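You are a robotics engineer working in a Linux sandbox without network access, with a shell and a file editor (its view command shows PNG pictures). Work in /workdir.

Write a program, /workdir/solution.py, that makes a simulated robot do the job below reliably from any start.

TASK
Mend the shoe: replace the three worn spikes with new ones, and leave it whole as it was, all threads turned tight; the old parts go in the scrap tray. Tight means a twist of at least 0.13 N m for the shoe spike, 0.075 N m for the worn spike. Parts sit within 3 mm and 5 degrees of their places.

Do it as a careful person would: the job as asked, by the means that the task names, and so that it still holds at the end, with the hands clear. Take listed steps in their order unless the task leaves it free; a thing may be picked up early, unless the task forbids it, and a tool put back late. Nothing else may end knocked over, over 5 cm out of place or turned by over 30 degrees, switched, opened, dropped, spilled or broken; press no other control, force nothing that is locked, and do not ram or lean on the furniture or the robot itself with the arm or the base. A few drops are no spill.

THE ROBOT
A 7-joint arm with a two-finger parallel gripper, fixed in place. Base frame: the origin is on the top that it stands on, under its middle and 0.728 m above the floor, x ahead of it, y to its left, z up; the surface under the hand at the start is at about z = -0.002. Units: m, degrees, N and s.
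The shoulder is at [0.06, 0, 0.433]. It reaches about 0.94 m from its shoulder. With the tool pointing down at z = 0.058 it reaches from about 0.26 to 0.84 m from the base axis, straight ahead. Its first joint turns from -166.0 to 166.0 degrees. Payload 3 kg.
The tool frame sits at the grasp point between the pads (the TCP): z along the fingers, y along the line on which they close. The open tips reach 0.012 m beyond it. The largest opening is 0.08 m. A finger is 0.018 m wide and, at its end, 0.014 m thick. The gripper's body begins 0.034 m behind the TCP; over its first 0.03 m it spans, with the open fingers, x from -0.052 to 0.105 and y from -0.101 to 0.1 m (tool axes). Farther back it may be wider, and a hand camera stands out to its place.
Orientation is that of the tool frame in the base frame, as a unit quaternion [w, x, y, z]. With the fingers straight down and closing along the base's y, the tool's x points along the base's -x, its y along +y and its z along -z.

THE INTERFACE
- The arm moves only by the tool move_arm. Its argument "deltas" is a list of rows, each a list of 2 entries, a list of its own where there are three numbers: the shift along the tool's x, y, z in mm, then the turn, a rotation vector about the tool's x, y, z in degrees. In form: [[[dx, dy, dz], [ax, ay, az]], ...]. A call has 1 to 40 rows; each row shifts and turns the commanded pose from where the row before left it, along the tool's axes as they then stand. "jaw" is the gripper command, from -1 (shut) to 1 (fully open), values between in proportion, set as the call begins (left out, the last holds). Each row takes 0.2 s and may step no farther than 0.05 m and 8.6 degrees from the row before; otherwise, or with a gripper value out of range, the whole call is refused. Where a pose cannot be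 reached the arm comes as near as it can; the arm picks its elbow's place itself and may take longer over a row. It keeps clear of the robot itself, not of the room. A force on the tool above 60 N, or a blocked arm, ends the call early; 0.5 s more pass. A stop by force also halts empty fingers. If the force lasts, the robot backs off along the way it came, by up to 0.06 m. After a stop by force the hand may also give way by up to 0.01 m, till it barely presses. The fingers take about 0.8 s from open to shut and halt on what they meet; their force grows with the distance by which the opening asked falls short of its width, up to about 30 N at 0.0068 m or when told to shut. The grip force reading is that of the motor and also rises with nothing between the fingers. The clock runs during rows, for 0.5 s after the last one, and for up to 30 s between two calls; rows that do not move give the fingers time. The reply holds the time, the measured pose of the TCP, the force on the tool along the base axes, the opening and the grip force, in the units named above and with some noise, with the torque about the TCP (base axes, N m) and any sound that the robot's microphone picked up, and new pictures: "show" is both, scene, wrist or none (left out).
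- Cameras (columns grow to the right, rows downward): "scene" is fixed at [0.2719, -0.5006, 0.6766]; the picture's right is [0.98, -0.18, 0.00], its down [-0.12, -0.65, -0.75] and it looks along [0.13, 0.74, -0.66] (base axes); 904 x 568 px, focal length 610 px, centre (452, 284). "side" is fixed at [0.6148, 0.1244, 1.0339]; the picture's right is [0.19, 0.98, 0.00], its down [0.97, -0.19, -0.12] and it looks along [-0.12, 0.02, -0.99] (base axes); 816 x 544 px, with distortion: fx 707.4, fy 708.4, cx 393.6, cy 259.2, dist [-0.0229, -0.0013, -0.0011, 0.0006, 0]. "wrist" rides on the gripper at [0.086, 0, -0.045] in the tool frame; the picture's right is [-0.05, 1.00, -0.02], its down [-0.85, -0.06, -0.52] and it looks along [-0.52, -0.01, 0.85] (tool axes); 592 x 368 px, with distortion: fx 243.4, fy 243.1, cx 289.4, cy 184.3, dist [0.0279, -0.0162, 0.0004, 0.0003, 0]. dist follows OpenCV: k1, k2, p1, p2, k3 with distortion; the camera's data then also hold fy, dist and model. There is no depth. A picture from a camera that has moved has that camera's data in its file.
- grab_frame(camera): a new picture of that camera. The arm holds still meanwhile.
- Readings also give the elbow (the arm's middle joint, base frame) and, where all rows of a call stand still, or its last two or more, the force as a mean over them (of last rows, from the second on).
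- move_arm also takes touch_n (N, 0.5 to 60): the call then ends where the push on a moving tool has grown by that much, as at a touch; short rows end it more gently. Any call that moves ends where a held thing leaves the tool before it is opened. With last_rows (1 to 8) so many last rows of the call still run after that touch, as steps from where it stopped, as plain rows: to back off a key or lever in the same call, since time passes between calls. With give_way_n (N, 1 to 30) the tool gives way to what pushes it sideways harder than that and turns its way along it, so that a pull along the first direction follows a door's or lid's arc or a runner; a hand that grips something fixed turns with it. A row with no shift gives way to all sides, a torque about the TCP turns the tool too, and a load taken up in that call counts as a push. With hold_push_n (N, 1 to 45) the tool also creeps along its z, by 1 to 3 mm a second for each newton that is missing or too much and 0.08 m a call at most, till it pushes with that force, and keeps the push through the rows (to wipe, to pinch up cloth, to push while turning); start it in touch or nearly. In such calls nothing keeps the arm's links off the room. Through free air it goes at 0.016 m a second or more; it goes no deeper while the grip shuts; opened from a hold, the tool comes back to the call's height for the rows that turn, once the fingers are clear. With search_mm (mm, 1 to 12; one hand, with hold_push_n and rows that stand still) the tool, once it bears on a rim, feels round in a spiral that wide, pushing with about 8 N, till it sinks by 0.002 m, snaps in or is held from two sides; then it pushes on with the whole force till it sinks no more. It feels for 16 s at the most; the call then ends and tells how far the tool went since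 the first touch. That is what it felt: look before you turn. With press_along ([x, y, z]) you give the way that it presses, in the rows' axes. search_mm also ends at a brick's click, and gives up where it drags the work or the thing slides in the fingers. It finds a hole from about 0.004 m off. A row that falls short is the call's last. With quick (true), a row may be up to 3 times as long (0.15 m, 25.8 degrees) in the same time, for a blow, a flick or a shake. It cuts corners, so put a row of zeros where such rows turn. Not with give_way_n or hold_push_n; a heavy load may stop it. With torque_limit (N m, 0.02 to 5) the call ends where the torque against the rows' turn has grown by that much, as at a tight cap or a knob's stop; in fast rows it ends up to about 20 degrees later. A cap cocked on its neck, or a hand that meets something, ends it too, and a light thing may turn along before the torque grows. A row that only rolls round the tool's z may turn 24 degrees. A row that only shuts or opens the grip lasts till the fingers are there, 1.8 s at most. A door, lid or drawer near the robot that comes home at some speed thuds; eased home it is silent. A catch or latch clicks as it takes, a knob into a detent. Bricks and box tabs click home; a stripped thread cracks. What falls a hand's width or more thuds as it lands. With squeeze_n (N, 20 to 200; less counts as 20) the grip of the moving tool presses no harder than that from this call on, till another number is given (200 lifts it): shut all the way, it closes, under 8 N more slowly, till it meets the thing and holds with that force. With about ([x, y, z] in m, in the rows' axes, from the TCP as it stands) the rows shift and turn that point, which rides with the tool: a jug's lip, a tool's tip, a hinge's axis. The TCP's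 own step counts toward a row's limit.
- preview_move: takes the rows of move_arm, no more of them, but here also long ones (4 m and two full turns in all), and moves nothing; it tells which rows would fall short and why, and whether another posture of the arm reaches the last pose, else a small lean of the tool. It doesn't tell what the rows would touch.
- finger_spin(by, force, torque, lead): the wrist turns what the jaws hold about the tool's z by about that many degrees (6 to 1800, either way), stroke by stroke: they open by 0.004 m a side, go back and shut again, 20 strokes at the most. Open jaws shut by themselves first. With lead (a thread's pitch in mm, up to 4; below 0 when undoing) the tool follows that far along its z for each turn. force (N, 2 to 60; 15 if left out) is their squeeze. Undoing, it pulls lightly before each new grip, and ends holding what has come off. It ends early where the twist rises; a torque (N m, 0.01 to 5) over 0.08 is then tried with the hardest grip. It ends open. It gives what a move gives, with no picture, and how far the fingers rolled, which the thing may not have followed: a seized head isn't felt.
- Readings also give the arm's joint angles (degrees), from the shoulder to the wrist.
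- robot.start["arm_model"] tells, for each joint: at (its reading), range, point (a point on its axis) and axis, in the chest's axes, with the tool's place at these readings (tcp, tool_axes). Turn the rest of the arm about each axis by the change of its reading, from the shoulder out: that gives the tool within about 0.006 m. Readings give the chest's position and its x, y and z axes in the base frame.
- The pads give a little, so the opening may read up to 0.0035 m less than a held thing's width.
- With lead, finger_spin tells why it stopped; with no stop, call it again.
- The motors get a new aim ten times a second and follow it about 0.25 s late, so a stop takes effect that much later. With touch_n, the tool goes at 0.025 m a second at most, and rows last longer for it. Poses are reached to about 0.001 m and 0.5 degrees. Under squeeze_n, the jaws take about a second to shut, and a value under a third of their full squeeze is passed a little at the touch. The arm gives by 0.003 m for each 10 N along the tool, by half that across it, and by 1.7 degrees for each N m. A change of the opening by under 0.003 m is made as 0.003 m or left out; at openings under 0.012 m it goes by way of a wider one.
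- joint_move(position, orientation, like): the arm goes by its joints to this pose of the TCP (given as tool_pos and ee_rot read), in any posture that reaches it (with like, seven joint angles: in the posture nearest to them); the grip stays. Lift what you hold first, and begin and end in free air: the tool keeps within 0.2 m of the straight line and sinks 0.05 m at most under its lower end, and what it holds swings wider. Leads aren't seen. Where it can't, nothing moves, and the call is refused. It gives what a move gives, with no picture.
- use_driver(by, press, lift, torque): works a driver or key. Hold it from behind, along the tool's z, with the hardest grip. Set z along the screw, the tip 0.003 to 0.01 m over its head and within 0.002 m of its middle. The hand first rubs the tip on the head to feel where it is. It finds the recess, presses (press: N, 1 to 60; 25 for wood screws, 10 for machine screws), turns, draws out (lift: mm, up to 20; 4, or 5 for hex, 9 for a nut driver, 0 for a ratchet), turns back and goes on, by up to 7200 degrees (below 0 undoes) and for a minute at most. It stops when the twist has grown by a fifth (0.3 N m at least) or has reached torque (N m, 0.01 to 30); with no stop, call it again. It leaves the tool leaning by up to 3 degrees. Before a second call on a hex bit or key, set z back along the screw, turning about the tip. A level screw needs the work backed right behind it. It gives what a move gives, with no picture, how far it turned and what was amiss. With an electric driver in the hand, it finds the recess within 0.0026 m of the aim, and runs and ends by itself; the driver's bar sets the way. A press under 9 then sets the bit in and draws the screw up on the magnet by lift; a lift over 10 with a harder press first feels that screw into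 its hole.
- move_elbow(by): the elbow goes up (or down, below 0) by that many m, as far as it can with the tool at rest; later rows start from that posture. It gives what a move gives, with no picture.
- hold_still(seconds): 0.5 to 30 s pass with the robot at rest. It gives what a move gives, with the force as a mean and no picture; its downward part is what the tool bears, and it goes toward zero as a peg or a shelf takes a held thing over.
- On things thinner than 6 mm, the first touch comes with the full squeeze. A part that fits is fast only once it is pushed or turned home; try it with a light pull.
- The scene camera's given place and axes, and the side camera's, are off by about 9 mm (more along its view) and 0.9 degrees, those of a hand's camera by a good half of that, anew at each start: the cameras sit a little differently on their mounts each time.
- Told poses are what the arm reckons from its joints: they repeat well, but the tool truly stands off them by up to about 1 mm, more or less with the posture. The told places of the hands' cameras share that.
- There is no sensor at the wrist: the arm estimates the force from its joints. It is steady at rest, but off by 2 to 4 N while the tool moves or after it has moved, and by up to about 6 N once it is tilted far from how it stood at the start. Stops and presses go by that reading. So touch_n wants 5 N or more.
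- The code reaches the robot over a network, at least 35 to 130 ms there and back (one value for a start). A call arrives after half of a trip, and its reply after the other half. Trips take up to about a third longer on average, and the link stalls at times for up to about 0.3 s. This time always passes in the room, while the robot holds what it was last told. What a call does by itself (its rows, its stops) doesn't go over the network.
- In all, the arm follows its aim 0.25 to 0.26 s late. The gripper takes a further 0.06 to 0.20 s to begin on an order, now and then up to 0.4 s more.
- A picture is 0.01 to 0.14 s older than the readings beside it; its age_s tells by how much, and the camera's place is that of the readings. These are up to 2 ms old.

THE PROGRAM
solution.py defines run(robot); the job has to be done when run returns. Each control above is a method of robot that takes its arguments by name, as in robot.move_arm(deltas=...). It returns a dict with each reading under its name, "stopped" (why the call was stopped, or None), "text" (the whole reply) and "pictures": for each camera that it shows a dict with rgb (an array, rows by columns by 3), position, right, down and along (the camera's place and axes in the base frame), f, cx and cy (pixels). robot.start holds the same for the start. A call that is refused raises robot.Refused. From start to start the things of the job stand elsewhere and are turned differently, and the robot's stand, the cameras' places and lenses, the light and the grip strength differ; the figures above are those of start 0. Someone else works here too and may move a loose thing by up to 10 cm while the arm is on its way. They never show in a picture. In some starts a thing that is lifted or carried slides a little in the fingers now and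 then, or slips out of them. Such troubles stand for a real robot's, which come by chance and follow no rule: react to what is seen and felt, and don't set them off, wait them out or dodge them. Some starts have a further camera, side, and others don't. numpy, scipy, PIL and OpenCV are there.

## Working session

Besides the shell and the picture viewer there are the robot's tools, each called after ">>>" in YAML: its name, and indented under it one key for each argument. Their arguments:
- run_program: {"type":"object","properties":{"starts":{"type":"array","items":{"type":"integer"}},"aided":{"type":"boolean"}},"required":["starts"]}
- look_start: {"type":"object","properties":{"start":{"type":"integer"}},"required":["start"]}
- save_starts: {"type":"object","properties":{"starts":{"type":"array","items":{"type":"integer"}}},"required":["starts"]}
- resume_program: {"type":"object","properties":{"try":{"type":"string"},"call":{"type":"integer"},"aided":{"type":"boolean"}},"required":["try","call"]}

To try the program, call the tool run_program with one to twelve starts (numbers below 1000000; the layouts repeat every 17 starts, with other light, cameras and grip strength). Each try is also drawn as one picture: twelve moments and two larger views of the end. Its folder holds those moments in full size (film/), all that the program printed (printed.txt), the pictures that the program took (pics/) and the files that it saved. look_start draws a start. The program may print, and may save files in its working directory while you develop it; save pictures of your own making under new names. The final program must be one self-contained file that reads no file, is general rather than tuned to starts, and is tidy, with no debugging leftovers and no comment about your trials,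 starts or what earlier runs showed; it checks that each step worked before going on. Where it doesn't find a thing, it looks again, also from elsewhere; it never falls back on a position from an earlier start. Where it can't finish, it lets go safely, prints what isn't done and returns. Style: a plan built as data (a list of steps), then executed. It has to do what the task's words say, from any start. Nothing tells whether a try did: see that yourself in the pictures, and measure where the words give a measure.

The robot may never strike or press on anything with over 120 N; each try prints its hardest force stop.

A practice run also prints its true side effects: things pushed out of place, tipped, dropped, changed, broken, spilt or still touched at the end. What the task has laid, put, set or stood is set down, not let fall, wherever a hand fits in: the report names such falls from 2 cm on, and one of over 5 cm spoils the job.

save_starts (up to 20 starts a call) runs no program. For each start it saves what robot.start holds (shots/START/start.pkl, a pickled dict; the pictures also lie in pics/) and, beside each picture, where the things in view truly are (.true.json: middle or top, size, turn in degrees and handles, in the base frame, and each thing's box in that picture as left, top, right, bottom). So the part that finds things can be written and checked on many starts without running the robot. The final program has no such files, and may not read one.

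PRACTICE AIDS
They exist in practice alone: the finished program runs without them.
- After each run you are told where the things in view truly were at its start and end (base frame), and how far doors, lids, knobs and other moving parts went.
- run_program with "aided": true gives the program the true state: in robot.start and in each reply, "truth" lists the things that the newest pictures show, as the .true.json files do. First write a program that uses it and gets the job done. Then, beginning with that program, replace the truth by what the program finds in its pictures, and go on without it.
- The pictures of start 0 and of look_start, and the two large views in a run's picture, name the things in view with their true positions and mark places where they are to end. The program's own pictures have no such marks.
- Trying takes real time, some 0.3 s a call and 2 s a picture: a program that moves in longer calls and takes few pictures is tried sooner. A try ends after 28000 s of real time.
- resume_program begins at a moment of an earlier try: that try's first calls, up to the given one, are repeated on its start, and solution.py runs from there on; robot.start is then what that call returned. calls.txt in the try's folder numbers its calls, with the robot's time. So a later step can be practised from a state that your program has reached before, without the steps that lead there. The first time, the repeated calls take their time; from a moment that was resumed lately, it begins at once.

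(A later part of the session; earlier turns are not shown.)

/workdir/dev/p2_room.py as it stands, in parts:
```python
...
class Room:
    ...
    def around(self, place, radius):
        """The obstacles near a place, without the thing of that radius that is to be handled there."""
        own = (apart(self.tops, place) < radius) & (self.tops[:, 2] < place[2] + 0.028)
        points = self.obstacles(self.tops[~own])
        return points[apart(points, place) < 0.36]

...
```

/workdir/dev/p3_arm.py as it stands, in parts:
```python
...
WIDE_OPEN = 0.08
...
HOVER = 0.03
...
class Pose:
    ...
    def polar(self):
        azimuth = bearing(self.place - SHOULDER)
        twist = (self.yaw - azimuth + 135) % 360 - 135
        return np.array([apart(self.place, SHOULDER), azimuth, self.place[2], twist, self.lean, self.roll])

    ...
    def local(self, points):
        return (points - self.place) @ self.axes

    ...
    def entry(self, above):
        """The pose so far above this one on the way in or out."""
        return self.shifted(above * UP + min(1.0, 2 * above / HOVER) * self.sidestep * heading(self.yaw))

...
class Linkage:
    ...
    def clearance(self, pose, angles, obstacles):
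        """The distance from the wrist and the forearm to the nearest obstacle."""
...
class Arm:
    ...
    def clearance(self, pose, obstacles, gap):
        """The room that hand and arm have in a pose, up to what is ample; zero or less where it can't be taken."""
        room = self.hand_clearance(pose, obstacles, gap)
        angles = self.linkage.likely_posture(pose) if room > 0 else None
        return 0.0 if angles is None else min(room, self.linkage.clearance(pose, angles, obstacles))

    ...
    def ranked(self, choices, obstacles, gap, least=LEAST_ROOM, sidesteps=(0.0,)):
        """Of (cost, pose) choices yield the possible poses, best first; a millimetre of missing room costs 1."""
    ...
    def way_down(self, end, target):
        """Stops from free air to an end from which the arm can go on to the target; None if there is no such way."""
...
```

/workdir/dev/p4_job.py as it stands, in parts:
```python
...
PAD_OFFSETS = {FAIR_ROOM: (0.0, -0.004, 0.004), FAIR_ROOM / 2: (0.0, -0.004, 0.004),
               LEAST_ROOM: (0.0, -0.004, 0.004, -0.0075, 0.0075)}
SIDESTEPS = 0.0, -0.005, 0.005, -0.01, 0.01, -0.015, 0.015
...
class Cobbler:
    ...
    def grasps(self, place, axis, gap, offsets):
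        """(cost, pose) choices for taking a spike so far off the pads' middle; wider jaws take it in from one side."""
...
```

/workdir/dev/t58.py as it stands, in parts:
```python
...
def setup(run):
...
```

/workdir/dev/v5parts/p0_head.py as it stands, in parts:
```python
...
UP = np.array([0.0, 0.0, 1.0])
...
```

```bash
cd /workdir; grep -v 'swing refused' runs/047_start8064/log.txt | awk '$1>1040 && $1<1600' | cut -c1-250 | head -100; grep 'swing refused' runs/047_start8064/log.txt | awk 'NR%100==1' | cut -c1-200
```

```text
1041.3  220    . move_arm {'deltas': 1, 'jaw': -0.18} [-0.1735, 0.4239, 0.229] [186.  24.  -0.] 0.0326 [1.3, 1.4, -1.6] -0.19 [32, 46, 75, 144, -98, 31, -120]
1041.3  221   ranked 0.0 [-0.178   0.4122  0.0124] [25.  0.  0.] side 0.0 room 0.025
1045.1  221    . joint_move {'position': [-0.18, 0.41, 0.2], 'orientation': [-0.0, 0.95, -0.3, -0.0], 'like': [119.99, 12.9, -0.0, 142.09, 0.01, 25.02, -25.01]} [-0.178, 0.4127, 0.2026] [25. -0. -0.] 0.0326 [2.1, -0.9, 1.9] -0.23 [117, 13, 3, 142, -1
1047.8  221    . move_arm {'deltas': 7} [-0.1771, 0.4108, 0.0425] [25.  0.  0.] 0.0326 [0.6, 0.1, -0.2] -0.02 [112, 40, 4, 134, -21, 7, -9]
1048.6  221    . move_arm {'deltas': 1} [-0.177, 0.4105, 0.0426] [25.  0.  0.] 0.0326 [0.2, 0.2, 0.1] -0.03 [112, 40, 4, 134, -21, 7, -9]
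1048.6  221    . picture 91
1048.6  222 see 0.996 off [-2.9 -0.3  1.8] in line [-0.5 -0.5 -0.5] axis [-0.9974  0.0101  0.0715]
1048.6  222 TRUE match shoe spike [-0.176, 0.411, 0.004] est-true [-5.3 -0.1  3.8] tilt 90 yaw 55.0 0.024
1050.5  222    . move_arm {'deltas': 1, 'jaw': -0.18} [-0.177, 0.4105, 0.0426] [25.  0.  0.] 0.0326 [0.3, 0.2, 0.1] -0.03 [112, 40, 4, 134, -21, 7, -9]
1050.5  222   ranked 48.8 [-0.1823  0.4153  0.0102] [25. 45.  0.] side 0.0 room 0.025
1052.8  222    . move_arm {'deltas': 7} [-0.1777, 0.4105, 0.2022] [25.  0.  0.] 0.0326 [-1.1, -0.9, -0.1] -0.17 [100, 14, 19, 142, -10, 26, -18]
1054.1  222    . joint_move {'position': [-0.18, 0.42, 0.2], 'orientation': [-0.0, 0.95, -0.3, -0.0], 'like': [120.26, 13.46, -0.0, 141.16, 0.01, 25.38, -24.74]} [-0.1823, 0.4155, 0.2031] [25.  0.  0.] 0.0326 [-0.8, -1.0, -0.2] -0.23 [117, 13, 3, 141
1056.6  222    . move_arm {'deltas': 6} [-0.1822, 0.4152, 0.2028] [25. 45. -0.] 0.0326 [-2.3, -1.2, 1.6] 0.2 [110, 35, 18, 106, -22, 86, -6]
1063.8  222    . move_arm {'deltas': 7, 'touch_n': 12} [-0.1817, 0.4145, 0.0398] [25. 45. -0.] 0.0326 [-2.1, -1.0, 1.7] 0.18 [109, 56, 17, 98, -29, 76, 0]
1064.6  222    . move_arm {'deltas': 1} [-0.1817, 0.4144, 0.04] [25. 45. -0.] 0.0326 [-2.1, -1.0, 1.7] 0.18 [109, 56, 17, 98, -29, 76, 0]
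1064.6  222    . picture 92
1064.6  223 see 0.994 off [-3.2 -0.1  0.1] in line [-0.9 -0.3 -1.3] axis [-0.7407  0.0162 -0.6716]
1064.6  223 TRUE match shoe spike [-0.176, 0.411, 0.004] est-true [-6.3  0.  -0.1] tilt 90 yaw 55.0 0.024
1066.8  223    . move_arm {'deltas': 1, 'touch_n': 12} [-0.1833, 0.4162, 0.0255] [25. 45. -0.] 0.0326 [-2.0, -1.8, -0.3] 0.32 [110, 59, 17, 96, -30, 75, 0]
1068.0  223    . move_arm {'deltas': 1, 'touch_n': 12} [-0.1832, 0.4165, 0.0106] [24. 45.  0.] 0.0326 [-1.1, -0.7, 0.5] 0.34 [110, 61, 16, 94, -30, 75, 0]
1069.2  223    . move_arm {'deltas': 1, 'jaw': -1} [-0.1833, 0.4165, 0.0107] [25. 45.  0.] 0.0219 [-1.1, -0.5, 0.7] 0.33 [110, 61, 16, 94, -30, 75, 0]
1070.4  223    . move_arm {'deltas': 1, 'touch_n': 12} [-0.1828, 0.4162, 0.0257] [24. 45. -0.] 0.0219 [-3.4, -2.0, 0.6] 0.18 [110, 58, 17, 96, -30, 75, 0]
1071.6  223    . move_arm {'deltas': 1, 'touch_n': 12} [-0.1837, 0.4168, 0.0416] [25. 45. -0.] 0.0219 [-1.2, -1.8, -1.4] 0.23 [109, 56, 18, 97, -29, 76, 0]
1072.4  223    . move_arm {'deltas': 1} [-0.1837, 0.4167, 0.0413] [25. 45. -0.] 0.0219 [-1.3, -1.9, -1.5] 0.23 [109, 56, 18, 97, -29, 76, 0]
1072.4  223    . picture 93
1072.4  224 see 0.988 off [-2.4  0.8  1.6] in line [0.1 0.6 0.1] axis [-0.7497  0.0089 -0.6617]
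1072.4  224 TRUE match shoe spike [-0.177, 0.412, 0.034] est-true [-4.8  0.8 -0.2] tilt 90 yaw 56.0 0.024
1072.4  224 TRUE held shoe spike [-0.177, 0.412, 0.034] est-true [-2.5  0.6 -1.6] tilt 90 yaw 56.0 0.024
1072.4  225   ranked 28.9 [-0.2685  0.348   0.01  ] [ 40. -20.   0.] side 0.0 room 0.025
1076.0  225    . move_arm {'deltas': 7} [-0.1834, 0.417, 0.2031] [25. 45.  0.] 0.0219 [-0.1, -1.7, 0.2] -0.04 [106, 36, 22, 105, -24, 87, -5]
1078.0  225    . move_arm {'deltas': 7} [-0.1844, 0.4165, 0.2026] [24.  0.  0.] 0.0219 [0.4, -0.9, -0.5] 0.06 [90, 16, 28, 140, -17, 27, -12]
1079.2  225    . joint_move {'position': [-0.21, 0.4, 0.2], 'orientation': [0.0, 0.97, -0.24, 0.01], 'like': [100.61, 15.23, 21.37, 140.55, -12.6, 26.55, -19.28]} [-0.2054, 0.3997, 0.1993] [28.  1.  0.] 0.0219 [0.3, -1.3, 0.3] 0.05 [98, 15, 23, 141, 
1080.3  225    . joint_move {'position': [-0.21, 0.39, 0.2], 'orientation': [0.0, 0.97, -0.22, 0.01], 'like': [102.28, 15.16, 20.8, 140.71, -12.53, 26.36, -20.47]} [-0.2123, 0.3938, 0.1984] [29.  1.  0.] 0.0219 [1.5, -2.5, 0.5] 0.04 [99, 16, 24, 141,
1082.6  225    . move_arm {'deltas': 2} [-0.2123, 0.3933, 0.2325] [29.  1.  0.] 0.0219 [2.5, 1.8, 0.2] -0.19 [83, 12, 40, 141, -15, 31, -19]
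1085.9  225    . move_arm {'deltas': 3} [-0.213, 0.3936, 0.2928] [29.  1.  0.] 0.0219 [2.4, 0.4, -0.6] -0.11 [39, 12, 85, 140, -19, 42, -15]
1088.5  225    . move_arm {'deltas': 3} [-0.2133, 0.3938, 0.363] [29.  1.  0.] 0.0219 [0.6, -0.2, -0.3] -0.23 [17, 19, 109, 136, -23, 54, -12]
1090.1  225    . joint_move {'position': [-0.22, 0.38, 0.33], 'orientation': [0.03, 0.98, -0.2, 0.03], 'like': [30.1, 16.32, 97.24, 135.87, -20.27, 53.32, -15.31]} [-0.2203, 0.3794, 0.3277] [30.  4.  2.] 0.0219 [0.2, 0.2, 0.5] 0.07 [30, 17, 98, 136, 
1092.5  225    . move_arm {'deltas': 5} [-0.2194, 0.3802, 0.4434] [30.  5.  2.] 0.0219 [2.3, -0.8, -1.1] -0.19 [17, 26, 116, 127, -24, 73, -11]
1094.2  225    . joint_move {'position': [-0.23, 0.37, 0.39], 'orientation': [0.06, 0.98, -0.17, 0.08], 'like': [30.01, 22.02, 103.47, 127.05, -21.15, 71.56, -14.34]} [-0.2326, 0.367, 0.3909] [31. 10.  6.] 0.0219 [-1.1, -1.2, 0.0] 0.03 [30, 22, 103, 
1096.6  225    . joint_move {'position': [-0.26, 0.34, 0.3], 'orientation': [0.11, 0.98, -0.12, 0.06], 'like': [55.91, 19.88, 77.55, 130.72, -15.97, 59.93, -20.86]} [-0.2634, 0.3419, 0.3032] [31.  9. 11.] 0.0219 [0.8, -1.1, -1.1] 0.01 [55, 20, 78, 13
1096.6  225   no crossing [  0.4786 133.3415   0.2027  40.2295   0.       0.    ]
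1104.8  226    . move_arm {'deltas': 5} [-0.2691, 0.3474, 0.2026] [40.  0.  0.] 0.0219 [-0.3, -0.6, 0.6] 0.02 [70, 28, 59, 139, -44, 34, -9]
1106.5  226    . move_arm {'deltas': 3} [-0.2685, 0.3478, 0.2028] [ 40. -20.  -0.] 0.0219 [-0.3, -1.6, -0.7] -0.2 [55, 38, 62, 144, -67, 17, 0]
1108.5  226    . move_arm {'deltas': 7} [-0.2686, 0.3479, 0.0393] [ 40. -20.   0.] 0.0219 [2.5, 1.7, 0.9] 0.16 [77, 59, 36, 125, -106, 11, 29]
1109.8  226    . move_arm {'deltas': 1, 'touch_n': 12} [-0.2689, 0.3478, 0.0226] [ 40. -20.  -0.] 0.0219 [-0.5, -0.8, -0.5] 0.1 [77, 62, 36, 123, -110, 12, 31]
1113.3  226    ! move_arm {'deltas': 23, 'touch_n': 6} [-0.2681, 0.3478, 0.0106] [ 40. -20.  -0.] 0.0219 [-1.1, 0.3, 0.6] 0.01 [77, 64, 35, 122, -111, 13, 31] stopped in row 15: the force on the tool changed by as much as was asked; the commanded pos
1114.2  226    . move_arm {'deltas': 1} [-0.2679, 0.3475, 0.012] [ 40. -20.  -0.] 0.0219 [-1.2, 0.4, -0.2] -0.08 [77, 64, 35, 122, -111, 13, 31]
1115.2  226    . move_arm {'deltas': 1, 'jaw': -0.18} [-0.2678, 0.3474, 0.0119] [ 40. -20.  -0.] 0.033 [-0.8, -0.1, 0.0] -0.13 [77, 64, 36, 122, -113, 13, 32]
1115.2  226 TRUE set down shoe spike [-0.271, 0.348, 0.0] est-true [ 0.6 -0.3  2. ] tilt 29 yaw 97.0 0.024
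1116.6  226    . move_arm {'deltas': 4} [-0.2675, 0.3477, 0.0413] [ 40. -20.  -1.] 0.033 [0.9, -0.9, -0.5] -0.19 [76, 59, 37, 125, -108, 12, 30]
1118.7  226    . move_arm {'deltas': 7} [-0.2677, 0.3491, 0.2033] [ 40. -20.  -1.] 0.033 [2.1, 1.7, -0.9] -0.17 [56, 37, 61, 144, -66, 15, 0]
1119.9  226    . move_arm {'deltas': 3} [-0.2669, 0.3473, 0.2024] [40. -0.  0.] 0.033 [1.1, -1.6, -0.9] -0.17 [63, 34, 65, 138, -54, 40, -3]
1121.4  226    . joint_move {'position': [-0.25, 0.32, 0.17], 'orientation': [0.08, 0.94, -0.34, 0.07], 'like': [79.11, 28.67, 49.53, 138.12, -29.4, 38.5, 12.33]} [-0.2514, 0.3192, 0.1672] [ 5. 11.  6.] 0.033 [-0.4, 1.1, 0.4] 0.16 [79, 29, 49, 138, -
1122.8  226    . joint_move {'position': [-0.25, 0.32, 0.16], 'orientation': [0.11, 0.78, -0.6, 0.1], 'like': [95.13, 22.85, 33.86, 138.33, -5.11, 37.49, 27.87]} [-0.2455, 0.316, 0.1637] [-29.  17.   3.] 0.033 [-0.7, -2.2, 0.1] -0.06 [95, 23, 34, 138
1124.1  226    . joint_move {'position': [-0.25, 0.33, 0.19], 'orientation': [-0.14, -0.56, 0.81, -0.09], 'like': [111.14, 17.02, 18.19, 138.55, 19.19, 36.49, 43.4]} [-0.2541, 0.33, 0.1847] [-65.  19.   0.] 0.033 [-1.1, -1.1, -1.0] 0.13 [109, 17, 20,
1125.1  226    . joint_move {'position': [-0.26, 0.33, 0.19], 'orientation': [-0.14, -0.53, 0.83, -0.09], 'like': [110.93, 16.53, 18.24, 138.62, 21.1, 36.3, 45.93]} [-0.256, 0.3323, 0.1892] [-69.  19.   0.] 0.033 [-1.0, -1.4, -1.1] -0.15 [109, 17, 20
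1126.0  226    . joint_move {'position': [-0.26, 0.33, 0.19], 'orientation': [-0.15, -0.5, 0.85, -0.09], 'like': [112.96, 15.87, 16.27, 138.64, 23.9, 36.2, 47.55]} [-0.2585, 0.3352, 0.193] [-73.  20.  -0.] 0.033 [-1.2, -0.7, -1.1] -0.19 [108, 16, 21,
1128.3  226    . move_arm {'deltas': 2} [-0.2581, 0.3346, 0.2325] [-73.  20.  -0.] 0.033 [-0.3, -2.1, -1.3] -0.07 [88, 12, 40, 139, 16, 40, 54]
1129.6  226    . joint_move {'position': [-0.26, 0.33, 0.23], 'orientation': [-0.15, -0.48, 0.86, -0.09], 'like': [92.53, 12.2, 36.09, 139.34, 18.92, 39.63, 54.96]} [-0.2604, 0.3347, 0.2305] [-76.  20.  -0.] 0.033 [-0.5, -3.7, -2.4] -0.14 [91, 12, 37
1130.5  226    . joint_move {'position': [-0.26, 0.34, 0.23], 'orientation': [-0.16, -0.45, 0.87, -0.09], 'like': [96.86, 12.0, 31.88, 139.28, 21.93, 39.17, 55.52]} [-0.2625, 0.3351, 0.2288] [-79.  21.  -0.] 0.033 [0.9, -0.5, -0.9] 0.06 [95, 12, 33, 
1133.5  226    . move_arm {'deltas': 3} [-0.2626, 0.3353, 0.2927] [-79.  21.  -0.] 0.033 [-2.7, -1.3, 0.4] -0.09 [43, 18, 85, 139, 2, 45, 72]
1135.0  226    . joint_move {'position': [-0.26, 0.33, 0.26], 'orientation': [-0.15, -0.41, 0.89, -0.12], 'like': [64.31, 14.27, 63.79, 139.24, 11.02, 44.62, 70.53]} [-0.2593, 0.3258, 0.2572] [-84.  22.  -5.] 0.033 [0.7, 0.3, -0.6] -0.01 [64, 14, 64,
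1136.2  226    . joint_move {'position': [-0.26, 0.33, 0.25], 'orientation': [-0.15, -0.4, 0.9, -0.12], 'like': [71.18, 12.72, 56.95, 139.27, 13.96, 44.38, 69.87]} [-0.2582, 0.3263, 0.2518] [-86.  22.  -6.] 0.033 [0.5, -1.0, -2.8] 0.16 [71, 13, 57, 1
1137.2  226    . joint_move {'position': [-0.26, 0.33, 0.25], 'orientation': [-0.15, -0.38, 0.9, -0.13], 'like': [78.16, 11.44, 50.0, 139.24, 16.83, 44.15, 69.44]} [-0.2574, 0.3267, 0.2481] [-87.  22.  -7.] 0.033 [-0.3, -2.2, -2.0] 0.13 [77, 12, 51, 
1140.4  226    . move_arm {'deltas': 5} [-0.2576, 0.3272, 0.3627] [-87.  22.  -6.] 0.033 [0.6, 0.4, -0.5] -0.24 [23, 20, 106, 136, 2, 59, 85]
1142.0  226    . joint_move {'position': [-0.26, 0.32, 0.33], 'orientation': [-0.15, -0.37, 0.9, -0.16], 'like': [34.68, 17.38, 94.56, 135.64, 5.11, 57.88, 83.84]} [-0.2603, 0.3199, 0.3307] [-89.  23. -10.] 0.033 [0.9, -0.3, -2.1] 0.04 [34, 16, 95, 1
1143.2  226    . joint_move {'position': [-0.26, 0.32, 0.31], 'orientation': [-0.14, -0.35, 0.91, -0.18], 'like': [46.16, 14.56, 82.82, 135.79, 8.42, 57.06, 82.47]} [-0.2589, 0.315, 0.3052] [-90.  22. -13.] 0.033 [0.0, -1.1, -0.1] -0.02 [46, 14, 83, 
1146.0  226    . move_arm {'deltas': 6} [-0.2587, 0.3155, 0.4433] [-90.  23. -13.] 0.033 [0.0, -0.6, -0.4] -0.19 [19, 24, 114, 127, 1, 76, 94]
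1147.7  226    . joint_move {'position': [-0.27, 0.31, 0.36], 'orientation': [-0.11, -0.33, 0.91, -0.24], 'like': [45.64, 15.26, 85.84, 127.85, 7.82, 72.16, 90.57]} [-0.2695, 0.3059, 0.3552] [-93.  23. -21.] 0.033 [1.6, -0.9, 0.0] -0.14 [46, 15, 86, 
1150.5  226    . joint_move {'position': [-0.29, 0.3, 0.31], 'orientation': [-0.17, -0.32, 0.9, -0.23], 'like': [66.14, 13.82, 64.83, 130.62, 17.17, 63.1, 82.31]} [-0.29, 0.3021, 0.309] [-95.  28. -18.] 0.033 [-0.8, 0.1, -0.6] 0.07 [67, 14, 64, 131, 
1151.8  226    . joint_move {'position': [-0.3, 0.31, 0.27], 'orientation': [-0.2, -0.31, 0.91, -0.2], 'like': [86.48, 12.95, 44.06, 133.33, 25.94, 53.89, 74.52]} [-0.2971, 0.3091, 0.2693] [-98.  30. -14.] 0.033 [0.7, -3.0, -0.9] 0.0 [85, 13, 45, 133
1153.0  226    . joint_move {'position': [-0.3, 0.31, 0.26], 'orientation': [-0.2, -0.31, 0.91, -0.19], 'like': [89.95, 13.15, 40.55, 133.82, 27.05, 51.85, 73.39]} [-0.2972, 0.3111, 0.2618] [-98.  30. -13.] 0.033 [-0.2, -0.7, -1.8] 0.07 [90, 13, 40, 
1153.8  226    . joint_move {'position': [-0.3, 0.31, 0.25], 'orientation': [-0.2, -0.31, 0.91, -0.18], 'like': [94.6, 12.91, 35.79, 134.44, 29.11, 49.81, 71.59]} [-0.2963, 0.3142, 0.2548] [-98.  29. -12.] 0.033 [-1.1, -0.4, -1.7] 0.18 [93, 13, 38, 1
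1154.8  226    . joint_move {'position': [-0.3, 0.32, 0.25], 'orientation': [-0.21, -0.3, 0.92, -0.16], 'like': [99.25, 12.66, 31.04, 135.06, 31.16, 47.76, 69.78]} [-0.2949, 0.3188, 0.248] [-99.  29. -10.] 0.033 [0.0, 0.3, -1.9] -0.03 [98, 13, 32, 13
1156.7  226    . joint_move {'position': [-0.29, 0.32, 0.24], 'orientation': [-0.21, -0.3, 0.92, -0.15], 'like': [100.97, 12.65, 29.16, 135.52, 32.34, 46.39, 68.47]} [-0.2933, 0.3211, 0.2441] [-99.  29.  -9.] 0.033 [0.9, -0.2, -0.5] -0.08 [98, 13, 32
1158.8  226    . joint_move {'position': [-0.29, 0.32, 0.25], 'orientation': [-0.2, -0.3, 0.92, -0.15], 'like': [100.87, 11.92, 29.04, 135.98, 31.92, 45.71, 68.8]} [-0.2903, 0.3244, 0.2461] [-99.  28.  -9.] 0.033 [-0.3, -0.6, 0.3] -0.19 [98, 12, 32, 
1158.8  226   no crossing [   0.4867  133.7716    0.2287 -100.2006   24.172     0.    ]
1163.5  226    . move_arm {'deltas': 2} [-0.2757, 0.3515, 0.2288] [-100.   24.   -0.] 0.033 [0.3, -0.5, 0.2] -0.16 [97, 13, 32, 140, 34, 32, 65]
1164.4  226    . move_arm {'deltas': 1} [-0.276, 0.3512, 0.229] [-100.   24.   -0.] 0.033 [0.3, -0.5, 0.2] -0.15 [97, 13, 32, 140, 34, 32, 65]
1164.4  226    . picture 94
1165.7  227    . joint_move {'position': [-0.28, 0.35, 0.23], 'orientation': [-0.19, -0.4, 0.89, -0.08], 'like': [104.86, 13.83, 24.48, 136.64, 30.17, 37.96, 55.65]} [-0.2817, 0.347, 0.2275] [-86.  24.   1.] 0.033 [0.9, -0.8, -0.2] -0.23 [103, 14, 26
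1166.8  227    . joint_move {'position': [-0.28, 0.35, 0.23], 'orientation': [-0.19, -0.44, 0.88, -0.09], 'like': [105.89, 14.36, 23.37, 135.48, 28.2, 40.17, 52.66]} [-0.2831, 0.3465, 0.2271] [-82.  24.   1.] 0.033 [0.1, -1.1, 0.8] -0.13 [103, 15, 26
1167.7  227    . joint_move {'position': [-0.28, 0.35, 0.23], 'orientation': [-0.18, -0.47, 0.86, -0.09], 'like': [108.79, 14.71, 20.53, 134.36, 26.9, 42.24, 49.41]} [-0.2835, 0.3449, 0.226] [-77.  24.   1.] 0.033 [-0.7, -0.1, 0.7] -0.14 [106, 15, 23
1168.6  227    . joint_move {'position': [-0.28, 0.34, 0.23], 'orientation': [-0.18, -0.51, 0.84, -0.1], 'like': [111.68, 15.07, 17.7, 133.25, 25.59, 44.31, 46.17]} [-0.2833, 0.3445, 0.2255] [-73.  24.   1.] 0.033 [-0.4, 0.1, -0.4] -0.04 [109, 15, 20
1170.0  227    . move_arm {'deltas': 1} [-0.2834, 0.3444, 0.2326] [-73.  24.   1.] 0.033 [0.3, 0.5, -0.6] -0.19 [109, 14, 21, 133, 25, 45, 47]
1171.3  227    . joint_move {'position': [-0.28, 0.34, 0.23], 'orientation': [-0.18, -0.53, 0.82, -0.11], 'like': [110.96, 14.57, 18.39, 132.55, 23.92, 46.45, 45.03]} [-0.2832, 0.3439, 0.2325] [-70.  24.   1.] 0.033 [1.5, -1.0, 2.0] -0.25 [108, 15, 2
1174.0  227    . move_arm {'deltas': 3} [-0.2834, 0.3432, 0.2927] [-70.  24.   1.] 0.033 [0.5, 0.6, -0.4] -0.14 [85, 9, 44, 132, 19, 53, 50]
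1175.4  227    . joint_move {'position': [-0.28, 0.34, 0.29], 'orientation': [-0.18, -0.55, 0.81, -0.11], 'like': [90.12, 9.23, 39.0, 131.26, 19.06, 54.47, 48.03]} [-0.2828, 0.3429, 0.2909] [-67.  24.   1.] 0.033 [-0.2, 1.1, -1.1] -0.11 [89, 9, 40, 1
1176.3  227    . joint_move {'position': [-0.28, 0.34, 0.29], 'orientation': [-0.17, -0.57, 0.8, -0.12], 'like': [94.94, 9.35, 34.2, 130.52, 18.72, 55.74, 45.66]} [-0.2825, 0.3421, 0.2897] [-64.  24.   1.] 0.033 [1.1, -0.5, -2.4] -0.27 [93, 9, 36, 13
1179.3  227    . move_arm {'deltas': 3} [-0.2825, 0.3427, 0.3622] [-64.  24.   1.] 0.033 [0.1, -0.9, 0.1] -0.17 [42, 17, 89, 128, 4, 63, 59]
1180.8  227    . joint_move {'position': [-0.28, 0.34, 0.33], 'orientation': [-0.16, -0.6, 0.77, -0.16], 'like': [63.94, 14.04, 66.6, 126.4, 7.13, 65.7, 52.1]} [-0.278, 0.3363, 0.3274] [-58.  26.  -3.] 0.033 [1.3, 0.8, -0.9] -0.14 [64, 14, 66, 127, 8
1182.2  227    . joint_move {'position': [-0.27, 0.34, 0.32], 'orientation': [-0.15, -0.63, 0.74, -0.18], 'like': [85.48, 10.78, 44.5, 124.91, 9.85, 68.4, 45.21]} [-0.2737, 0.3372, 0.3172] [-53.  26.  -5.] 0.033 [0.0, -1.0, 0.2] 0.04 [85, 11, 46, 125
1183.3  227    . joint_move {'position': [-0.27, 0.34, 0.32], 'orientation': [-0.14, -0.64, 0.74, -0.18], 'like': [89.48, 10.16, 40.48, 124.66, 10.32, 68.82, 43.76]} [-0.2736, 0.337, 0.3182] [-52.  26.  -5.] 0.033 [1.1, -1.2, 0.1] -0.19 [88, 10, 42, 
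1184.3  227    . joint_move {'position': [-0.27, 0.34, 0.32], 'orientation': [-0.14, -0.64, 0.73, -0.18], 'like': [94.37, 9.42, 35.46, 124.31, 10.95, 69.45, 42.22]} [-0.2728, 0.3381, 0.3203] [-51.  26.  -5.] 0.033 [-0.3, 0.2, 0.3] -0.02 [93, 10, 37, 
1187.7  227    . move_arm {'deltas': 5} [-0.272, 0.3381, 0.4432] [-51.  26.  -5.] 0.033 [-0.7, -1.4, -2.1] -0.2 [40, 18, 94, 116, 0, 85, 56]
1189.2  227    . joint_move {'position': [-0.28, 0.33, 0.4], 'orientation': [-0.14, -0.65, 0.72, -0.22], 'like': [62.48, 13.82, 70.64, 115.61, 3.65, 84.83, 50.33]} [-0.2758, 0.3342, 0.3987] [-49.  29.  -8.] 0.033 [0.4, -0.8, 0.2] 0.05 [63, 13, 70, 11
1190.5  227    . joint_move {'position': [-0.28, 0.33, 0.39], 'orientation': [-0.13, -0.65, 0.72, -0.23], 'like': [70.36, 11.8, 62.13, 115.57, 5.18, 84.87, 48.39]} [-0.2752, 0.334, 0.3913] [-49.  29.  -9.] 0.033 [-2.2, -1.5, -0.5] 0.24 [70, 12, 62, 1
1191.6  227    . joint_move {'position': [-0.28, 0.33, 0.39], 'orientation': [-0.13, -0.65, 0.71, -0.23], 'like': [77.62, 10.29, 54.36, 115.54, 6.36, 84.84, 46.58]} [-0.2756, 0.3352, 0.388] [-48.  29.  -9.] 0.033 [-1.8, -1.8, 1.4] 0.04 [78, 10, 54, 1
1193.5  227    . joint_move {'position': [-0.29, 0.34, 0.35], 'orientation': [-0.15, -0.66, 0.7, -0.21], 'like': [90.46, 12.03, 40.9, 118.26, 9.39, 77.78, 41.63]} [-0.285, 0.3356, 0.3458] [-48.  30.  -5.] 0.033 [0.9, -0.2, -0.4] -0.12 [89, 12, 42, 11
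1194.7  227    . joint_move {'position': [-0.29, 0.34, 0.3], 'orientation': [-0.17, -0.67, 0.69, -0.19], 'like': [103.32, 13.76, 27.5, 121.02, 12.19, 70.76, 36.65]} [-0.2888, 0.3367, 0.3035] [-47.  30.  -2.] 0.033 [-1.7, -0.7, -0.2] 0.16 [101, 14, 30
1005.4  210   swing refused [118.   8.  -0. 145. -61.  21. -73.] [ 100.   11.   19.  154.    6.   -8. -193.]
1018.6  210   swing refused [  14.   42.  120.  137.  -54.   67. -102.] [  95.    9.   30.  150.    1.   19. -177.]
1094.2  225   swing refused [ 30.  22. 103. 127. -21.  72. -14.] [ 82.   5.  52. 129. -11.  67. -27.]
1137.2  226   swing refused [ 77.  12.  51. 139.  17.  44.  70.] [ 92.   9.  36. 139.  23.  44.  69.]
1168.6  227   swing refused [109.  15.  20. 133.  25.  44.  47.] [120.  16.   9. 130.  22.  51.  36.]
1204.4  227   swing refused [108.  15.  22. 124.  12.  65.  34.] [123.   4.   6. 117.  14.  80.  34.]
1230.2  228   swing refused [100.  18.  36. 120.  -6.  71.   9.] [132.  18.   4. 123.  -5.  63.  -6.]
1248.4  228   swing refused [ 56.  26.  91. 111. -24.  96.   8.] [142.  -7.  -0. 125. -22.  75. -55.]
1262.2  229   swing refused [ 70.  39.  73. 130. -64.  72. -21.] [103.  23.  35. 138. -61.  47. -48.]
1270.2  230   swing refused [ 58.  57. 108. 119. -62. 110. -24.] [137. -11.  -1. 146. -35.  36. -98.]
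1282.4  230   swing refused [ 69.  80. 116. 117. -76. 131. -17.] [ 79.  65.  94. 125. -58. 100. -56.]
1336.5  237   swing refused [ 83.  26.  65. 117.   4. 110.  42.] [ 98.  18.  44. 116.   8. 101.  40.]
1355.8  238   swing refused [106.  14.  23. 134.  25.  44.  53.] [120.  12.   9. 137.  36.  39.  57.]
1372.3  239   swing refused [102.  13.  28. 136.  34.  42.  64.] [120.  -5.   7. 132.  29.  57.  75.]
1431.3  242   swing refused [ 41.  27.  92. 136. -53.  58. -96.] [126.  10.   7. 144. -58.  25. -77.]
1452.4  243   swing refused [ 53.  58. 111. 122. -56. 109. -76.] [ 75.  42.  83. 122. -47. 101. -71.]
1476.4  243   swing refused [105.  25.  35. 125. -23.  74.  -9.] [128.  20.   9. 124. -10.  65.  -8.]
1492.8  244   swing refused [ 92.  25.  52. 116. -17.  90.  -2.] [136.   2.   0. 111.  -5.  90. -10.]
1531.5  245   swing refused [109.  17.  22. 123.  11.  66.  31.] [116.  15.  15. 123.  13.  65.  30.]
1560.3  252   swing refused [ 25.  20. 106. 132.   3.  57.  86.] [ 93.   0.  40. 131.   1.  60.  26.]
1581.9  254   swing refused [ 62.  27.  68. 138. -43.  39.  20.] [134.   9.  -0. 141.   0.  30. -45.]
1591.4  255   swing refused [ 47.  38.  98. 127. -37.  75.  15.] [ 91.  13.  49. 128. -18.  68. -15.]
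```

```bash
cd /workdir/dev
cat t58.py; cat ed.py; nproc
```

```text
import p4_job,p3_arm
from p4_job import *
import pickle,glob,re,sys,time
p3_arm.log=lambda *a:None
def setup(run):
    st=pickle.load(open(f'../shots/{int(run[9:])%17}/start.pkl','rb'))
    class R: start=st
    room=Room([p['position'] for n,p in st['pictures'].items() if n!='wrist']); arm=Arm(R,room); s=Scout(arm); c=Cobbler(s)
    if not glob.glob(f'../runs/{run}/room.pkl'):
        s.seats,s.radius,room.table,room.sole,room.tops,room.fixed,room.edges=pickle.load(open(f'/tmp/m{run[9:]}.pkl','rb')); P=[np.array([0.179,0.2655,0.0005])]
    else:
        d=pickle.load(open(f'../runs/{run}/room.pkl','rb')); room.tops,room.ground,room.table,s.seats,s.radius=d['tops'],d['ground'],d['table'],d['seats'],d['radius']
        P=[]
        for l in open(f'../runs/{run}/log.txt'):
            if 'find_spare' in l:
                for m in re.findall(r'array\(\[([^\]]*)\]\)',l):
                    p=np.array(eval(m))
                    if all(apart(p,q)>0.01 for q in P) and apart(p,np.array([0.15,np.clip(p[1],-.22,.22),0]))<0.13 and p[2]<0.03: P.append(p)
    room.middle,room.toe=np.mean(s.seats,0),s.toe
    room.learn([])
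    return st,c,P
def plan(st,c,place):
    arm,room=c.arm,c.room; arm.missed=[]; obstacles=room.around(place,2.2*c.scout.radius); t=time.time()
    for (least,offsets),gap in product(PAD_OFFSETS.items(),(c.opening,WIDE_OPEN)):
        arm.reading=dict(st,finger_gap=gap)
        for n,g in enumerate(islice(arm.ranked(c.grasps(place,UP,gap,offsets),obstacles,gap,least,SIDESTEPS),25)):
            w=arm.way_down(g.entry(HOVER),g)
            if w:
                fine=[p for a,b in zip(w,w[1:]) for p in line(a,b,0.002)]; last=[g.entry(z) for z in np.linspace(0,HOVER,16)]
                return f"tier {least} gap {gap:.3f} #{n} side {g.sidestep} off {(1000*g.local(place)).round(1)} ang {g.polar[3:].round()} room {1000*arm.clearance(g,obstacles,gap):.1f} way min {1000*min(arm.hand_clearance(p,room.solid,gap) for p in fine):.1f} last {1000*min(arm.hand_clearance(p,obstacles,gap) for p in last):.1f} {time.time()-t:.0f}s"
            arm.missed.append(g)
    return f'NONE {time.time()-t:.0f}s'
if __name__=='__main__':
    for run in sys.argv[1:]:
        st,c,P=setup(run)
        for p in P: print(run,p.round(3),plan(st,c,p),flush=True)
def ed(f,*pairs):
    s=open('/workdir/dev/'+f).read()
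    for a,b in zip(pairs[::2],pairs[1::2]):
        assert s.count(a)==1,(f,s.count(a),a)
        s=s.replace(a,b)
    open('/workdir/dev/'+f,'w').write(s)
2
```

```bash
cd /workdir/dev; cat > t63.py <<'E'
from t58 import *
def tiers(st,c,place):
    arm,room=c.arm,c.room; obstacles=room.around(place,2.2*c.scout.radius)
    for (least,offsets),(gap,lim) in product(list(PAD_OFFSETS.items())[:2],((c.opening,99),(WIDE_OPEN,10))):
        arm.reading=dict(st,finger_gap=gap); arm.missed=[]; res='none'
        ch=[x for x in c.grasps(place,UP,gap,offsets) if abs(x[1].lean)<=lim]
        for n,g in enumerate(islice(arm.ranked(ch,obstacles,gap,least,SIDESTEPS),8)):
            w=arm.way_down(g.entry(HOVER),g)
            if w:
                res=f"#{n} side {g.sidestep} off {(1000*g.local(place)).round(1)} ang {g.polar[3:].round()} room {1000*arm.clearance(g,obstacles,gap):.1f}"; break
            arm.missed.append(g)
        print('   ',least,round(gap,3),res,flush=True)
        if res!='none' and gap<0.05: return
for run in sys.argv[1:]:
    st,c,P=setup(run)
    for p in P: print(run,p.round(3)); tiers(st,c,p)
E
ls ../runs | grep 043_ | tr '\n' ' '; for r in $(ls ../runs | grep -E '04[37]_'); do echo -n "$r:$(( ${r:9} % 17 )) "; done; echo
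(PYTHONPATH=.:$PYTHONPATH timeout 500 python t63.py 047_start8034 047_start8017 047_start8038 047_start8055 > /tmp/a.txt 2>&1 &
PYTHONPATH=.:$PYTHONPATH timeout 500 python t63.py 043_start7031 043_start7048 043_start7065 043_start7018 043_start7035 043_start6015 > /tmp/b.txt 2>&1; wait); cat /tmp/a.txt /tmp/b.txt
```

```text
043_start6015 043_start7010 043_start7018 043_start7027 043_start7031 043_start7035 043_start7044 043_start7048 043_start7061 043_start7065 043_start7078 043_start7095 043_start6015:14 043_start7010:6 043_start7018:14 043_start7027:6 043_start7031:10 043_start7035:14 043_start7044:6 043_start7048:10 043_start7061:6 043_start7065:10 043_start7078:6 043_start7095:6 047_start3015:6 047_start4001:6 047_start7078:6 047_start8013:6 047_start8017:10 047_start8030:6 047_start8033:9 047_start8034:10 047_start8038:14 047_start8047:6 047_start8055:14 047_start8064:6 
047_start8034 [0.272 0.215 0.004]
    0.007 0.032 none
    0.007 0.08 none
    0.0035 0.032 #0 side 0.0 off [-3.2 -0.   9.3] ang [-61. -25.   0.] room 6.8
047_start8017 [0.272 0.215 0.003]
    0.007 0.032 #0 side 0.0 off [-2.4  0.  10.9] ang [-61. -25.   0.] room 7.3
047_start8038 [0.17  0.309 0.005]
    0.007 0.03 none
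    0.007 0.08 #1 side -0.005 off [ -3.9 -24.8   7.8] ang [-34. -10.   0.] room 8.2
    0.0035 0.03 #1 side 0.0 off [-1.4 -0.   9.5] ang [79. 35.  0.] room 4.0
047_start8055 [0.17  0.307 0.005]
    0.007 0.031 none
    0.007 0.08 #0 side -0.01 off [  0.1 -24.6   8. ] ang [-34. -10.   0.] room 9.2
    0.0035 0.031 #0 side 0.0 off [-2.9  0.  10.4] ang [74. 45.  0.] room 4.8
043_start7031 [0.271 0.215 0.003]
    0.007 0.032 none
    0.007 0.08 none
    0.0035 0.032 #0 side 0.0 off [0.4 0.  8.7] ang [ 15. -20.   0.] room 6.4
043_start7048 [0.271 0.216 0.003]
    0.007 0.032 none
    0.007 0.08 none
    0.0035 0.032 #0 side 0.0 off [0.5 0.  8.9] ang [ 15. -20.   0.] room 4.7
043_start7065 [0.27  0.215 0.003]
    0.007 0.031 none
    0.007 0.08 none
    0.0035 0.031 #1 side 0.0 off [0.6 0.  9.1] ang [ 15. -20.   0.] room 5.1
043_start7018 [0.17  0.31  0.005]
    0.007 0.03 none
    0.007 0.08 #0 side 0.005 off [-0.1 24.9  8.3] ang [166.  10.   0.] room 11.3
    0.0035 0.03 #0 side 0.0 off [-3.1 -0.  10.6] ang [74. 45.  0.] room 6.6
043_start7035 [0.172 0.31  0.006]
    0.007 0.031 #0 side 0.0 off [ 0.   0.  11.5] ang [74. 45.  0.] room 7.2
043_start6015 [0.175 0.318 0.01 ]
    0.007 0.031 none
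    0.007 0.08 none
    0.0035 0.031 none
    0.0035 0.08 #0 side 0.01 off [ 0.  24.7  7.5] ang [166.  10.   0.] room 3.7
```

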